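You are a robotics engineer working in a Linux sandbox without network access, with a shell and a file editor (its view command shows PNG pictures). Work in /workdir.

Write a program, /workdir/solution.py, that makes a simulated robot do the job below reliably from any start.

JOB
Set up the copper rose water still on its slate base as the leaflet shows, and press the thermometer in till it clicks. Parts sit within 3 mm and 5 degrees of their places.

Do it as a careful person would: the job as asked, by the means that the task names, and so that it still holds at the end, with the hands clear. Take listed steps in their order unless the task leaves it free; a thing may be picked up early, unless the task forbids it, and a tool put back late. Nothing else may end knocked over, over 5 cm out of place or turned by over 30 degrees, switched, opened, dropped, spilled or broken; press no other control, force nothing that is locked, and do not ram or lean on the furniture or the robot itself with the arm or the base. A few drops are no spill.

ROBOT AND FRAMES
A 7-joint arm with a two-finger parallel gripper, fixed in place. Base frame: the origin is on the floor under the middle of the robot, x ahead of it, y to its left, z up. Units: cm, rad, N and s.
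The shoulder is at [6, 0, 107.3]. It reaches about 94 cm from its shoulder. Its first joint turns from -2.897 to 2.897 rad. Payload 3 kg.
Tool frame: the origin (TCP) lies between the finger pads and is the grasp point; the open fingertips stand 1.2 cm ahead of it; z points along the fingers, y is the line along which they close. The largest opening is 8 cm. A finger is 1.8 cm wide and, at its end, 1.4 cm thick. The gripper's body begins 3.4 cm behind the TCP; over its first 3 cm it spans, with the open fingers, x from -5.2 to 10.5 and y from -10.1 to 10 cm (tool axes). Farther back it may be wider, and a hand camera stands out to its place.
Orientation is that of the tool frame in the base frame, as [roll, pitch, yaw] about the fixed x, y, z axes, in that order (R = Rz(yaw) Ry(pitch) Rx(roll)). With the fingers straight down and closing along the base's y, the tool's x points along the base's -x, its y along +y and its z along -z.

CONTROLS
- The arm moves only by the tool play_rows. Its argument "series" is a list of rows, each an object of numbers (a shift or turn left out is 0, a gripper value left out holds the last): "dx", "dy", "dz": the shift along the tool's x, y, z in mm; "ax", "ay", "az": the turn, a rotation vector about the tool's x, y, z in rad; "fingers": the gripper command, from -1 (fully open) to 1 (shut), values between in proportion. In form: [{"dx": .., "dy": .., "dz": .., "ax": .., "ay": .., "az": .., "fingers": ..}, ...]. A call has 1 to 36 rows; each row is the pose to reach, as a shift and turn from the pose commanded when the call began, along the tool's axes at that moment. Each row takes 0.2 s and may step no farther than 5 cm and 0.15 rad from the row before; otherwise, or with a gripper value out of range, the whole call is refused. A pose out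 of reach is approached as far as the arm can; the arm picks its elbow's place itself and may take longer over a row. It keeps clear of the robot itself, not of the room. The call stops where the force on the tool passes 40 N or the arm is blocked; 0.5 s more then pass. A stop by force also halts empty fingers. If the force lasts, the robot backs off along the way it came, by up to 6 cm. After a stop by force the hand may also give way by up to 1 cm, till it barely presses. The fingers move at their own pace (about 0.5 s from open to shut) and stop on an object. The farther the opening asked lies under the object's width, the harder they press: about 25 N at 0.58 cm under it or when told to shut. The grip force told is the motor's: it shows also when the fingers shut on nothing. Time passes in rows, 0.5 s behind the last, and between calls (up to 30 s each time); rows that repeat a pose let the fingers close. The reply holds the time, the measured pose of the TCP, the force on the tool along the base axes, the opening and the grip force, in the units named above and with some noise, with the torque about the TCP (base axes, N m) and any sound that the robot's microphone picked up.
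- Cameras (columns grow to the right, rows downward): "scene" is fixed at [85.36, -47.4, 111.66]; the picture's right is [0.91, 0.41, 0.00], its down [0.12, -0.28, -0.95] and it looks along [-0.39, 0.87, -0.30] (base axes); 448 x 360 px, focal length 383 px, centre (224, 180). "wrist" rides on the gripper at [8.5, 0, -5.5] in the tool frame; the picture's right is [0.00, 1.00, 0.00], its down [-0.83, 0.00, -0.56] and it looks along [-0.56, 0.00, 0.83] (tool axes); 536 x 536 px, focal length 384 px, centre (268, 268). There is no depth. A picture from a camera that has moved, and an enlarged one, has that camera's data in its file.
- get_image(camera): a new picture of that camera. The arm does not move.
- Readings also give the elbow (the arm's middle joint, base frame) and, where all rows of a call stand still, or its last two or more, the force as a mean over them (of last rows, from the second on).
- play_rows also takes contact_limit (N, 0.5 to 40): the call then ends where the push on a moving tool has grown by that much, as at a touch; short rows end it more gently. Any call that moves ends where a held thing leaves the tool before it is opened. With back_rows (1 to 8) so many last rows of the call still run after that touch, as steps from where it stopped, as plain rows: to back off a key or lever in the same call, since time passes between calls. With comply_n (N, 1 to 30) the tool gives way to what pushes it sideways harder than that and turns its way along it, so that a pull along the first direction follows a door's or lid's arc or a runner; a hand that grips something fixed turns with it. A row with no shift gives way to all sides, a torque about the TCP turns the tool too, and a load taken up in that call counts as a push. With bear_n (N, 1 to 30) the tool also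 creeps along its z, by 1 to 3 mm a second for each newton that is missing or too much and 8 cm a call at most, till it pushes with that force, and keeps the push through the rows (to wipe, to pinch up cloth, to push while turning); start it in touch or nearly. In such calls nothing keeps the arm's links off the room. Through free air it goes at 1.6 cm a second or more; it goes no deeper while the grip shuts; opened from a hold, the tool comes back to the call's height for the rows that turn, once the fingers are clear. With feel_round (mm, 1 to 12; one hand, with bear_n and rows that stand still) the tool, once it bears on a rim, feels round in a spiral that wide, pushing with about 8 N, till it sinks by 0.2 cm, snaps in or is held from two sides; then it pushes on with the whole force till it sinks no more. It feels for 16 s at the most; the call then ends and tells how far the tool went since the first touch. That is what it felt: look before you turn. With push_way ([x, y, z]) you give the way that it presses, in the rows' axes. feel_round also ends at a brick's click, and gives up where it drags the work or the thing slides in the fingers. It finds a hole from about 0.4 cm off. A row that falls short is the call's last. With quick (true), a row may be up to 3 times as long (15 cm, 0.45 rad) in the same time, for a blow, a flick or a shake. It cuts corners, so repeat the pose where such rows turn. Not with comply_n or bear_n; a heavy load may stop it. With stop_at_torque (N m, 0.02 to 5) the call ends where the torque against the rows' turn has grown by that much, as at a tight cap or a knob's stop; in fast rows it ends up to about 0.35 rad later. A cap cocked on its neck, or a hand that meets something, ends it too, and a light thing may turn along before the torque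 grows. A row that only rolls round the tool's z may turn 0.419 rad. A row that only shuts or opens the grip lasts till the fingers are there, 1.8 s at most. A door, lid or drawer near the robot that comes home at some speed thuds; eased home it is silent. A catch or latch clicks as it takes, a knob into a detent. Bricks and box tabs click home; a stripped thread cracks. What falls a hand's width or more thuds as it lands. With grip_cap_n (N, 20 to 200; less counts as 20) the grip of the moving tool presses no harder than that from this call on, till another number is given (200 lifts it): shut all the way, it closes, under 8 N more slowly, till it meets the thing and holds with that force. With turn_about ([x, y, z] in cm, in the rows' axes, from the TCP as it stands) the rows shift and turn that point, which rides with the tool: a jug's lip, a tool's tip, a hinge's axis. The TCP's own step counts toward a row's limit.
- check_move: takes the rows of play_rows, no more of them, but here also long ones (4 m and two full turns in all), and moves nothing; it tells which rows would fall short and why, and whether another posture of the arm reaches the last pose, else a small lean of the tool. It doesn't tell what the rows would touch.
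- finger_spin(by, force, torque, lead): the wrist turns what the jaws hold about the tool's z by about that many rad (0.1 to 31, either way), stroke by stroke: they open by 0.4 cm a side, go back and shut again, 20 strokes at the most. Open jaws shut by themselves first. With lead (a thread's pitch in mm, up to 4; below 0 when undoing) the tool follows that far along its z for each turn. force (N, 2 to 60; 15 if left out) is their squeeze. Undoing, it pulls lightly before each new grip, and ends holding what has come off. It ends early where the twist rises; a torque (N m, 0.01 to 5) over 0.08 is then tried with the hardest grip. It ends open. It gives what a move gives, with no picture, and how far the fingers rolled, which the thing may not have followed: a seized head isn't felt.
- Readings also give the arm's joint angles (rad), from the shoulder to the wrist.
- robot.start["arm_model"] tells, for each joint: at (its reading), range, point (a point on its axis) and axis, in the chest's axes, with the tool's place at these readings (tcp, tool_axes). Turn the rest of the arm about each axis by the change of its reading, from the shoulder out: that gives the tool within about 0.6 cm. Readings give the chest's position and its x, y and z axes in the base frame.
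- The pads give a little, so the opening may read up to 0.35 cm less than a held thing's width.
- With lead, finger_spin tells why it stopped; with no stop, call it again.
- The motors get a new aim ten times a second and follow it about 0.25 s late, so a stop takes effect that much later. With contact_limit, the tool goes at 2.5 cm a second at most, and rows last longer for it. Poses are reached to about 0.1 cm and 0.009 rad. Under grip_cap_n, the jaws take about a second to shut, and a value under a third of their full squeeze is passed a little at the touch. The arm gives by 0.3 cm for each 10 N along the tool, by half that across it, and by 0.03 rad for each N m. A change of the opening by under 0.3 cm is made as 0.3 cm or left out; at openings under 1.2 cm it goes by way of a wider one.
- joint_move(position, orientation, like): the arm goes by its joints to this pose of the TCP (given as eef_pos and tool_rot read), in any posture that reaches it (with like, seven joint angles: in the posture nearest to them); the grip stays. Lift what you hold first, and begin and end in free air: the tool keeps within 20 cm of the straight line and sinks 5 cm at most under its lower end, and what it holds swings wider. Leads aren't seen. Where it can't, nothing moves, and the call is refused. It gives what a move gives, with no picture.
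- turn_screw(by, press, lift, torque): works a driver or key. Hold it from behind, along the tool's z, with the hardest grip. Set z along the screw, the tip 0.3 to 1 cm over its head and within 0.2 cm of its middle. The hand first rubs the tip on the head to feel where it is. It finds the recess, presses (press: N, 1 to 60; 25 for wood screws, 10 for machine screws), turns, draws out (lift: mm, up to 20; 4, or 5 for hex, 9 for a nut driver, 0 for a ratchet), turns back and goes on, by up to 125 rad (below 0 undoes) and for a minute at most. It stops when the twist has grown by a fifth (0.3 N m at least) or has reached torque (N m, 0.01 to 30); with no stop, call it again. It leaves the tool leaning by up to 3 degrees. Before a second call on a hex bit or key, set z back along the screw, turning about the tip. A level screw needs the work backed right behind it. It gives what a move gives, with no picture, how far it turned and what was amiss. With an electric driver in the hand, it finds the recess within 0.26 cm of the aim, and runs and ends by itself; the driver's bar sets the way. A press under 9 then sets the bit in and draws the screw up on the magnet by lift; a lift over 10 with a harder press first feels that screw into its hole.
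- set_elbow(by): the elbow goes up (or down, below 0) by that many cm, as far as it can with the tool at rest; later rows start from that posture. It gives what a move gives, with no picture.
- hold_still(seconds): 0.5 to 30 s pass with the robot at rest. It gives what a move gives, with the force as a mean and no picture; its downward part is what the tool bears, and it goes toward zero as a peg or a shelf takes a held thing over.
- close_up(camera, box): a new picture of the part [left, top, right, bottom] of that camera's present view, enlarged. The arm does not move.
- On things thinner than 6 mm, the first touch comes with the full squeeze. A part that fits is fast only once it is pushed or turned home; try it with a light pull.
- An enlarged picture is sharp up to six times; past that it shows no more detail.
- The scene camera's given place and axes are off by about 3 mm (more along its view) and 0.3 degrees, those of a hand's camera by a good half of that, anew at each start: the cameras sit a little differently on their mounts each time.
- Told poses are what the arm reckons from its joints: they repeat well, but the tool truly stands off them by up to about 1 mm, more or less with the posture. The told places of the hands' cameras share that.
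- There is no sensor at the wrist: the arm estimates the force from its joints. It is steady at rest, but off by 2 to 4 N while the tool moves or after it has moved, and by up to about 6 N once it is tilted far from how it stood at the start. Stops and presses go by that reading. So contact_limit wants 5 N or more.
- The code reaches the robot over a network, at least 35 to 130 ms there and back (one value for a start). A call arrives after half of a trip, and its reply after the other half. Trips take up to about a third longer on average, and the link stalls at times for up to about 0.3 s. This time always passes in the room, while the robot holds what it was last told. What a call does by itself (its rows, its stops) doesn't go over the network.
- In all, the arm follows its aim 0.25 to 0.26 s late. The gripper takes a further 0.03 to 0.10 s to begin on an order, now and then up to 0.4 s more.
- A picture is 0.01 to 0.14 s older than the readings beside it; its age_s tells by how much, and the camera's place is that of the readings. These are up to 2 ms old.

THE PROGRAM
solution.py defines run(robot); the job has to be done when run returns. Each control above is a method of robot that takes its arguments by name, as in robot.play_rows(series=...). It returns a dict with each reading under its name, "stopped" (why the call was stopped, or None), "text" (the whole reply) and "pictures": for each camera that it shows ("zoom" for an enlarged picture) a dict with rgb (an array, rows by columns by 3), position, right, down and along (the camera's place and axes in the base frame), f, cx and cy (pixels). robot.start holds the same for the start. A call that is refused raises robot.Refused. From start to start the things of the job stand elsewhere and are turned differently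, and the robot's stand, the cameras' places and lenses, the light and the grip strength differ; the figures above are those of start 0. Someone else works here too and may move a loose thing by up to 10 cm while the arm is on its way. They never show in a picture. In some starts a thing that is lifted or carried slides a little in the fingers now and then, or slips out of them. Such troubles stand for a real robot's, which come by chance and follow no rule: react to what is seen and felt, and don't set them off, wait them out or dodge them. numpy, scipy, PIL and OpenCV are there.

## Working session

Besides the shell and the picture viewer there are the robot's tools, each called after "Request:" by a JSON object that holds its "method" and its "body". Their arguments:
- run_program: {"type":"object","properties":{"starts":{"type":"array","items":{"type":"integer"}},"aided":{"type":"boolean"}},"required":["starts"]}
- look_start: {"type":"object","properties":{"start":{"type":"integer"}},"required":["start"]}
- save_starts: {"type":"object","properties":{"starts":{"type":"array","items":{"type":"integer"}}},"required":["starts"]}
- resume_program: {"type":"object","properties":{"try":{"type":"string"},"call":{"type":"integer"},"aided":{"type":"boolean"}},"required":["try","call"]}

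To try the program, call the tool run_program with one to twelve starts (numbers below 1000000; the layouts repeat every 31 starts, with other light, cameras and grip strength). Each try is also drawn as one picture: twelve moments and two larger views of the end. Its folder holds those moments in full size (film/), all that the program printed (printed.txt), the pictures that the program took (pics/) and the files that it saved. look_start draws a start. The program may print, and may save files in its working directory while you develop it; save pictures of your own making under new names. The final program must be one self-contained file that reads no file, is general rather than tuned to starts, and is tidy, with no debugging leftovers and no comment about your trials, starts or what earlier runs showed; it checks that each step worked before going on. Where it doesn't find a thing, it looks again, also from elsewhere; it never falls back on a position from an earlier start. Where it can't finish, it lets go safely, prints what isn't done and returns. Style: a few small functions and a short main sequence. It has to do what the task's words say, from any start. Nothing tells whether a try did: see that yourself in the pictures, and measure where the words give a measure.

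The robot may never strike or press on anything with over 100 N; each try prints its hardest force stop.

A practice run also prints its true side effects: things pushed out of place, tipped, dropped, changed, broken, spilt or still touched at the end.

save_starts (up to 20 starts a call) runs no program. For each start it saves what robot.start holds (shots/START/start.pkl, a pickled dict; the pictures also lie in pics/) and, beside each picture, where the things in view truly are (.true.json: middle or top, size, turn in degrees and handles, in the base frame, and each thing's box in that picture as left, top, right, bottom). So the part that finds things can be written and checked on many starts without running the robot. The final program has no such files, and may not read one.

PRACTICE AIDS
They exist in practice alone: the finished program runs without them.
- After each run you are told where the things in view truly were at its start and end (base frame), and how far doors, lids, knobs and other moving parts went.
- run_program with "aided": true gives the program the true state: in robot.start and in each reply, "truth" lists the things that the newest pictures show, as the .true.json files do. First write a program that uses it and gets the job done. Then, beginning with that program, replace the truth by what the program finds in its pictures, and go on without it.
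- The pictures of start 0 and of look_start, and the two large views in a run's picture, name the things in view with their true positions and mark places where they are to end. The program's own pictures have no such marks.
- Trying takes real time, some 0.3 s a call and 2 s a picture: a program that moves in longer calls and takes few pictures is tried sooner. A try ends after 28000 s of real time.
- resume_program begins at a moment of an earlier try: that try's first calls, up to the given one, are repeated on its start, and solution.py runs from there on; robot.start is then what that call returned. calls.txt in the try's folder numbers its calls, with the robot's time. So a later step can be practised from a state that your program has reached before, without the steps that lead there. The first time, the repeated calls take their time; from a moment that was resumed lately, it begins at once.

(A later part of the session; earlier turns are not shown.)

```bash
cd /workdir; wc -l src/*.py dev/*.py; cat src/10_parts.py src/11_shapes.py src/20_vision.py
```

```text
   69 src/10_parts.py
   26 src/11_shapes.py
  197 src/20_vision.py
  141 src/30_arm.py
   65 dev/bundle.py
   17 dev/e1.py
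   27 dev/e2.py
   17 dev/e3.py
   54 dev/e4.py
   35 dev/e5.py
   48 dev/explib.py
    3 dev/load.py
   26 dev/log.py
   49 dev/rz.py
   39 dev/viz.py
  813 total
"""Sets up the copper rose water still on its slate base and presses the thermometer home.

Every part is described by the outline of its turned surfaces. The hand camera fits these outlines
to its pictures: on the table to find a part, in the fingers to see how it is held, and on the
still to check that it sits. Lengths are in cm, angles in rad, poses are 4 x 4 matrices.
"""
from collections import namedtuple

import cv2
import numpy as np
from scipy.spatial.transform import Rotation

# ------------------------------------------------------------------------------------------ poses


def pose(at=(0, 0, 0), turn=(0, 0, 0)):
    """The pose with this origin and rotation vector."""
    result = np.eye(4)
    result[:3, :3] = Rotation.from_rotvec(turn).as_matrix()
    result[:3, 3] = at
    return result


def apply(frame, points):
    return np.asarray(points, float) @ frame[:3, :3].T + frame[:3, 3]


def nudged(frame, step):
    """The pose shifted by step[:3] and turned by step[3:], both along its own axes."""
    return frame @ pose(step[:3], step[3:])


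def raised(frame, height):
    return pose((0, 0, height)) @ frame


def turn_of(frame):
    return Rotation.from_matrix(frame[:3, :3]).as_rotvec()


def yaw_of(frame):
    return np.arctan2(frame[1, 0], frame[0, 0])


def lean_of(frame):
    return np.arccos(np.clip(frame[2, 2], -1, 1))


def unit(vectors):
    return vectors / (np.linalg.norm(vectors, axis=-1, keepdims=True) + 1e-12)


inv = np.linalg.inv

# ---------------------------------------------------------------------------------------- the kit

Lathe = namedtuple("Lathe", "profile frame drawn")


def lathe(numbers, at=(0, 0, 0), turn=(0, 0, 0), drawn=True):
    """A turned body. Its profile (r, z, r, z, ...) runs out along the foot, up, and back inside."""
    return Lathe(np.reshape(numbers, (-1, 2)).astype(float), pose(at, turn), drawn)


def thrice(numbers, radius, at=(0, 0, 0)):
    angles = np.radians([90, 210, 330])
    return [lathe(numbers, np.add(at, [radius * np.cos(a), radius * np.sin(a), 0])) for a in angles]


SHAPES = {
    "burner": [lathe([0, 0, 2.28, 0, 2.35, .07, 2.35, 2.3, 2.05, 2.6, .9, 2.6, .9, 3.2, .66, 3.2, .56, 3.1, .56, 2.5, 0, 2.5])],
    "wick": [lathe([0, 0, .46, 0, .46, .56, 1.02, .56, 1.02, 1.6, .33, 1.6, .33, 1.95, .26, 1.95, .26, 2.42, 0, 2.42])],
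    "ring": [lathe([4.1, 0, 4.4, 0, 4.4, 6.6, 4.22, 6.6, 4.1, 6.48, 4.1, 0])],
    "boiler": [lathe([0, 0, 4.0, 0, 4.0, .6, 4.5, .6, 4.8, 1.6, 4.79, 3.6, 4.4, 4.7, 3.6, 5.5, 2.75, 5.9, 2.75, 7.6, 2.65, 7.6, 2.53, 7.48, 2.53, 6.1, 2.05, 6.1, 2.05, 5.8, 0, 5.8])],
    "sieve": [lathe([0, 0, 2.45, 0, 2.45, .2, .55, .2, .55, 1.7, .45, 1.8, 0, 1.8])],
    "column": [lathe([2.15, 0, 2.43, 0, 2.43, 1.0, 2.8, 1.0, 2.8, 1.4, 2.72, 1.5, 2.72, 5.75, 2.85, 5.75, 2.85, 6.2, 2.68, 6.2, 2.55, 6.07, 2.55, 1.3, 2.15, 1.3, 2.15, 0])],
    "basket": [lathe([0, 0, 2.35, 0, 2.45, .1, 2.45, 3.2, 2.36, 3.2, 2.36, 2.9]), lathe([2.35, 3.0, .55, 3.0], drawn=False), lathe([.55, 3.3, .55, 5.5, .45, 5.6, 0, 5.6])],
    "helmet": [lathe([0, 0, 2.45, 0, 2.45, 1.0, 2.85, 1.0, 3.4, 1.7, 3.6, 2.3, 3.41, 3.1, 2.6, 3.85, .9, 4.75, .9, 6.2, .63, 6.2, .48, 6.05, .48, 4.0])],
    "bottle": [lathe([0, 0, 1.85, 0, 1.85, 1.4]), lathe([1.85, 1.4, 1.85, 4.25]), lathe([1.85, 4.25, 1.85, 4.9, 1.6, 5.4, .93, 5.7, .93, 6.8, .6, 6.8, .55, 5.8])],
    "funnel": [lathe([0, 0, .46, 0, .46, 1.5, .93, 1.5, .93, 1.8, 2.1, 3.1, 2.1, 4.1, 2.0, 4.1, 2.0, 3.11, .33, 1.6, .33, 0])],
    "tripod": [lathe([3.6, 10.4, 4.0, 10.4, 4.0, 12.4, 3.73, 12.4, 3.6, 12.27, 3.6, 10.4])] + thrice([0, 0, .37, 0, .37, 11.9, .28, 12.0, 0, 12.0], 4.55),
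    "pot": [lathe([.5, 0, 3.47, 0, 3.47, 1.0, 3.95, 1.0, 3.95, 1.4, 3.8, 1.6, 3.8, 7.3, 4.0, 7.5, 4.0, 7.8, 3.78, 7.8, 3.65, 7.67, 3.65, .5, 1.0, .5, 1.0, 1.01, .75, 1.01, .5, .75, .5, 0])],
    "coil": [lathe([0, 0, .41, 0, .41, 2.3, 1.05, 2.3, 1.05, 2.65, 0, 2.65]), lathe([2.3, 3.3, 2.65, 3.7, 2.65, 7.0, 2.3, 7.4, 1.95, 7.0, 1.95, 3.7, 2.3, 3.3]), lathe([0, 8.6, .8, 8.6, .8, 11.4, .63, 11.4, .5, 11.27, .5, 10.0])],
    "lid": [lathe([.93, 0, 3.56, 0, 3.56, .65, 4.0, .65, 4.0, .85, 1.2, .85, 1.2, 2.2, .93, 2.2, .93, 0])],
    "pipe": [lathe([0, 2.2, .4, 2.2, .4, 3.4, .85, 3.4, .85, 3.85, .5, 3.85, .5, 4.6], (-7.75, 0, 0)),
             lathe([0, 0, .4, 0, .4, 1.2, .85, 1.2, .85, 1.65, .5, 1.65, .5, 4.6], (7.75, 0, 0)),
             lathe([.5, -6.4, .5, 6.4], (0, 0, 5.9), (0, np.pi / 2, 0)),
             lathe([0, 5.2, .78, 5.2, .78, 7.7, .55, 7.7, .42, 7.57, .42, 6.5])],
    "thermometer": [lathe([0, 0, .33, 0, .33, 1.1, .7, 1.1, .7, 1.5, 1.5, 1.5, 1.5, 2.58, 1.4, 2.7, 0, 2.7])],
}
SLATE = ([lathe([4.9, 0, 4.9, .6, 4.62, .6, 4.5, .48, 4.5, 0], (-7.75, 0, 0)),
          lathe([2.8, 0, 2.8, .5, 2.57, .5, 2.45, .38, 2.45, 0], (-7.75, 0, 0)),
          lathe([2.3, 0, 2.3, .6, 2.07, .6, 1.95, .48, 1.95, 0], (7.75, 0, 0))]
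         + thrice([.85, 0, .85, 1.2, .61, 1.2, .46, 1.05, .46, 0], 4.55, (7.75, 0, 0)))

# ----------------------------------------------------------------------------------------- seeing


class Picture:
    """A picture of the hand camera, with the tool's pose and opening at that moment."""

    def __init__(self, data, tool, opening, mount):
        self.told = np.eye(4)
        self.told[:3] = np.column_stack([data[k] for k in ("right", "down", "along", "position")])
        self.camera = self.told @ mount
        self.tool, self.opening = tool, opening
        self.focal, self.centre = data["f"], np.array([data["cx"], data["cy"]]) - 0.5
        self.rgb = cv2.GaussianBlur(np.float32(data["rgb"]), (0, 0), 0.8)
        self.maps = {}

    def pixels(self, points):
        local = (points - self.camera[:3, 3]) @ self.camera[:3, :3]
        return self.centre + self.focal * local[..., :2] / np.maximum(local[..., 2:], 1.0)

    def covers(self, pixels, border=4):
        return np.all((pixels > border) & (pixels < np.array(self.rgb.shape[1::-1]) - border), -1)

    def scale(self, point):
        """Pixels per cm at this point."""
        return self.focal / max((point - self.camera[:3, 3]) @ self.camera[:3, 2], 1.0)

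    def edges(self, blur=0):
        """Per pixel, the edge's doubled direction as a vector, of length near 1 on a clear edge."""
        if not self.maps:
            gx, gy = (cv2.Sobel(self.rgb, -1, *d, scale=1 / 8) for d in ((1, 0), (0, 1)))
            xx, yy, xy = (gx * gx).sum(2), (gy * gy).sum(2), (gx * gy).sum(2)
            floor = (0.6 + 0.012 * self.rgb.mean(2)) ** 2 + 0.4 * cv2.GaussianBlur(xx + yy, (0, 0), 2.5)
            self.maps[0] = np.dstack([xx - yy, 2 * xy]) / (xx + yy + floor)[..., None]
        if blur not in self.maps:
            self.maps[blur] = cv2.GaussianBlur(self.maps[0], (0, 0), blur)
        return self.maps[blur]


def sample(image, pixels):
    return cv2.remap(image, np.float32(pixels), None, cv2.INTER_LINEAR)


def lathe_edges(body, eye):
    """Points, tangents and outward normals of a lathe's creases and silhouette, as seen from eye."""
    eye = apply(inv(body.frame), eye)
    r, z = body.profile.T
    slope = unit(np.diff(body.profile, axis=0))
    nr, nz = slope[:, 1], -slope[:, 0]
    away, towards = np.hypot(*eye[:2]) + 1e-9, np.arctan2(eye[1], eye[0])
    lead = nz * (eye[2] - z[:-1]) - nr * r[:-1]
    rows = []
    for k in np.flatnonzero(r > 0):
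        angle = np.linspace(0, 2 * np.pi, int(16 + 10 * r[k]), endpoint=False) + k
        before, after = max(k - 1, 0), min(k, len(slope) - 1)
        if before != after and slope[before] @ slope[after] > 0.79:
            facing = [nr[j] * away * np.cos(angle - towards) + lead[j] > 0 for j in (before, after)]
            angle = angle[facing[0] != facing[1]]
        normal = unit(np.array([nr[before] + nr[after], nz[before] + nz[after]]))
        rows += [(a, r[k], z[k], 0, 1, 0, *normal) for a in angle]
    for k in np.flatnonzero(np.abs(lead) < np.abs(nr) * away):
        spread = np.arccos(-lead[k] / (nr[k] * away))
        count = int(np.hypot(r[k + 1] - r[k], z[k + 1] - z[k]) / 0.3)
        for share in (np.arange(count) + 0.5) / max(count, 1):
            place = body.profile[k] + share * (body.profile[k + 1] - body.profile[k])
            rows += [(towards + s * spread, *place, slope[k, 0], 0, slope[k, 1], nr[k], nz[k]) for s in (-1, 1)]
    angle, r, z, out, around, up, nr, nz = np.reshape(rows, (-1, 8)).T
    c, s = np.cos(angle), np.sin(angle)
    turn = body.frame[:3, :3].T
    return (apply(body.frame, np.c_[r * c, r * s, z]), np.c_[out * c - around * s, out * s + around * c, up] @ turn,
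            np.c_[nr * c, nr * s, nz] @ turn)


def behind_lathe(body, points, eye):
    """Which of the points this lathe hides from eye."""
    points, eye = apply(inv(body.frame), points), apply(inv(body.frame), eye)
    ray = eye - points
    rise = np.where(np.abs(ray[:, 2:]) < 1e-4, 1e-4, ray[:, 2:])
    (r, z), (dr, dz) = body.profile[:-1].T, np.diff(body.profile, axis=0).T
    first, more = (z - points[:, 2:]) / rise, dz / rise
    x, y = points[:, :1] + first * ray[:, :1], points[:, 1:2] + first * ray[:, 1:2]
    dx, dy = more * ray[:, :1], more * ray[:, 1:2]
    a, b, c = dx * dx + dy * dy - dr * dr + 1e-12, x * dx + y * dy - r * dr, x * x + y * y - r * r
    square = b * b - a * c
    share = (np.multiply.outer([-1, 1], np.sqrt(np.abs(square))) - b) / a
    way = first + share * more
    return ((square > 0) & (share >= 0) & (share <= 1) & (way > 0) & (way < 1)).any((0, 2))


FINGER_BOXES = np.array([[[-1.0, 0.0, -0.7], [1.0, 1.5, 1.3]], [[-1.1, 0.7, -1.5], [1.1, 2.1, -0.5]],
                         [[-1.2, 1.1, -3.5], [1.2, 2.8, -1.3]]])


def behind_fingers(picture, points):
    """Which of the points (base frame) the fingers hide."""
    points, eye = apply(inv(picture.tool), points), apply(inv(picture.tool), picture.camera[:3, 3])
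    hidden = np.zeros(len(points), bool)
    for side in ([1, 1, 1], [1, -1, 1]):
        for box in (FINGER_BOXES + [0, picture.opening / 2 - 0.05, 0]) * side:
            way = (box[:, None] - points) / (eye - points + 1e-9)
            hidden |= np.maximum(way.min(0).max(1), 0) < way.max(0).min(1)
    return hidden


def outline(picture, shape, frame, others=()):
    """The edge points (own frame) of a shape at this pose that the picture shows, and their normals there.

    others are (shape, pose) pairs that may stand in the way.
    """
    eye = apply(inv(frame), picture.camera[:3, 3])
    points, tangents, normals = map(np.vstack, zip(*[lathe_edges(b, eye) for b in shape if b.drawn]))
    lifted = apply(frame, points + 0.03 * normals)
    pixels = picture.pixels(apply(frame, points))
    shown = picture.covers(pixels) & ~behind_fingers(picture, lifted)
    for bodies, place in ((shape, frame), *others):
        local, eye = apply(inv(place), lifted), apply(inv(place), picture.camera[:3, 3])
        for body in bodies:
            shown[shown] = ~behind_lathe(body, local[shown], eye)
    along = unit(picture.pixels(apply(frame, points + 0.01 * tangents)) - pixels)
    return points[shown], along[shown, ::-1] * [1, -1]


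def agreement(picture, frame, points, normals, steps, blur=0):
    """For each nudge of the pose, how well the outline lies on the picture's edges (-1 to 1)."""
    if not len(points):
        return np.zeros(len(steps))
    turned = points @ Rotation.from_rotvec(steps[:, 3:]).as_matrix().transpose(0, 2, 1) if steps[:, 3:].any() else points
    found = sample(picture.edges(blur), picture.pixels(apply(frame, turned + steps[:, None, :3])))
    nx, ny = normals.T
    return (found[..., 0] @ (nx * nx - ny * ny) + found[..., 1] @ (2 * nx * ny)) / len(points)


def misfit(picture, frame, points, normals, reach):
    """For each outline point: the way to the nearest edge (px), its weight, and its change per cm of shift."""
    places = apply(frame, points)
    pixels = picture.pixels(places)
    offsets = np.arange(-2 * reach - 2, 2 * reach + 2.1) / 2
    strip = sample(picture.rgb, pixels[:, None] + offsets[:, None] * normals[:, None])
    strength = np.linalg.norm(strip[:, 2:] - strip[:, :-2], axis=2)
    left, middle, right = strength[:, :-2], strength[:, 1:-1], strength[:, 2:]
    merit = ((middle > left) & (middle >= right)) * np.sqrt(middle) * np.exp(-(offsets[2:-2] / reach) ** 2)
    best = np.arange(len(points)), merit.argmax(1)
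    left, middle, right = left[best], middle[best], right[best]
    way = offsets[2:-2][best[1]] + 0.25 * (left - right) / np.minimum(left + right - 2 * middle, -1e-6)
    floor = 1.2 + 0.02 * strip.mean((1, 2))
    weight = (merit[best] > 0) * middle ** 4 / (middle ** 4 + floor ** 4)
    change = np.stack([((picture.pixels(places + 0.01 * e) - pixels) * normals).sum(1) / 0.01 for e in np.eye(3)], 1)
    return np.clip(way, -reach, reach), weight / (1 + (3 * way / reach) ** 2), change


def leverage(frame, places, change):
    """The change of each misfit with a nudge of frame that carries these places (base frame) along."""
    return np.c_[change @ frame[:3, :3], np.cross(places - frame[:3, 3], change) @ frame[:3, :3]]


def refine(pictures, shape, frame, spread, others=()):
    """The pose that fits best near frame, and its score. spread is the play of each of the six nudges."""
    total = np.zeros(6)
    for reach in (4, 3, 2, 2):
        normal, pull = np.eye(6), -total
        outlines = [outline(picture, shape, frame, others) for picture in pictures]
        for picture, (points, normals) in zip(pictures, outlines):
            if len(points):
                way, weight, change = misfit(picture, frame, points, normals, reach)
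                rows = leverage(frame, apply(frame, points), change) * spread
                normal, pull = normal + 0.3 * (rows.T * weight) @ rows, pull + 0.3 * (rows.T * weight) @ way
        step = np.linalg.solve(normal, pull)
        frame, total = nudged(frame, step * spread), total + step
    counts = [len(points) for points, _ in outlines]
    scores = [agreement(picture, frame, *edges, np.zeros((1, 6)))[0] for picture, edges in zip(pictures, outlines)]
    return frame, np.dot(scores, counts) / max(sum(counts), 30)


def fit(pictures, shape, frame, spread, others=(), starts=3):
    """Searches within +-spread (six nudges) of frame. Returns the best pose and its score."""
    spread, random = np.array(spread, float), np.random.default_rng(0)
    outlines = [outline(picture, shape, frame, others) for picture in pictures]
    outlines = [(p[::len(p) // 200 + 1], n[::len(p) // 200 + 1]) for p, n in outlines]
    scale = max(picture.scale(frame[:3, 3]) for picture in pictures)
    size = max(np.linalg.norm(apply(b.frame, np.insert(b.profile, 1, 0, 1)), axis=1).max() for b in shape)
    pixels = scale * np.array([1, 1, 1, size, size, size])
    steps, width = random.uniform(-1, 1, (3000, 6)) * spread, spread
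    for _ in range(4):
        cell = np.prod(np.maximum(2 * width * pixels / 3, 1)) / 3000
        grain = 3 * max(cell, 1) ** (1 / max(np.sum(width * pixels > 1.5), 1))
        blur = 0 if grain < 3.5 else int(grain / 2 + 0.5)
        scores = sum(len(p) * agreement(picture, frame, p, n, steps, blur) for picture, (p, n) in zip(pictures, outlines))
        leaders = []
        while len(leaders) < (starts if blur == 0 else 12) and scores.max() > -np.inf:
            leaders.append(steps[scores.argmax()])
            scores[np.abs((steps - leaders[-1]) * pixels).max(1) < grain] = -np.inf
        if blur == 0:
            break
        width = np.minimum(spread, 1.2 * grain / pixels)
        steps = np.clip(np.repeat(leaders, 400, 0) + random.uniform(-1, 1, (400 * len(leaders), 6)) * width, -spread, spread)
    return max((refine(pictures, shape, nudged(frame, s), spread, others) for s in leaders[:starts]), key=lambda r: r[1])
```

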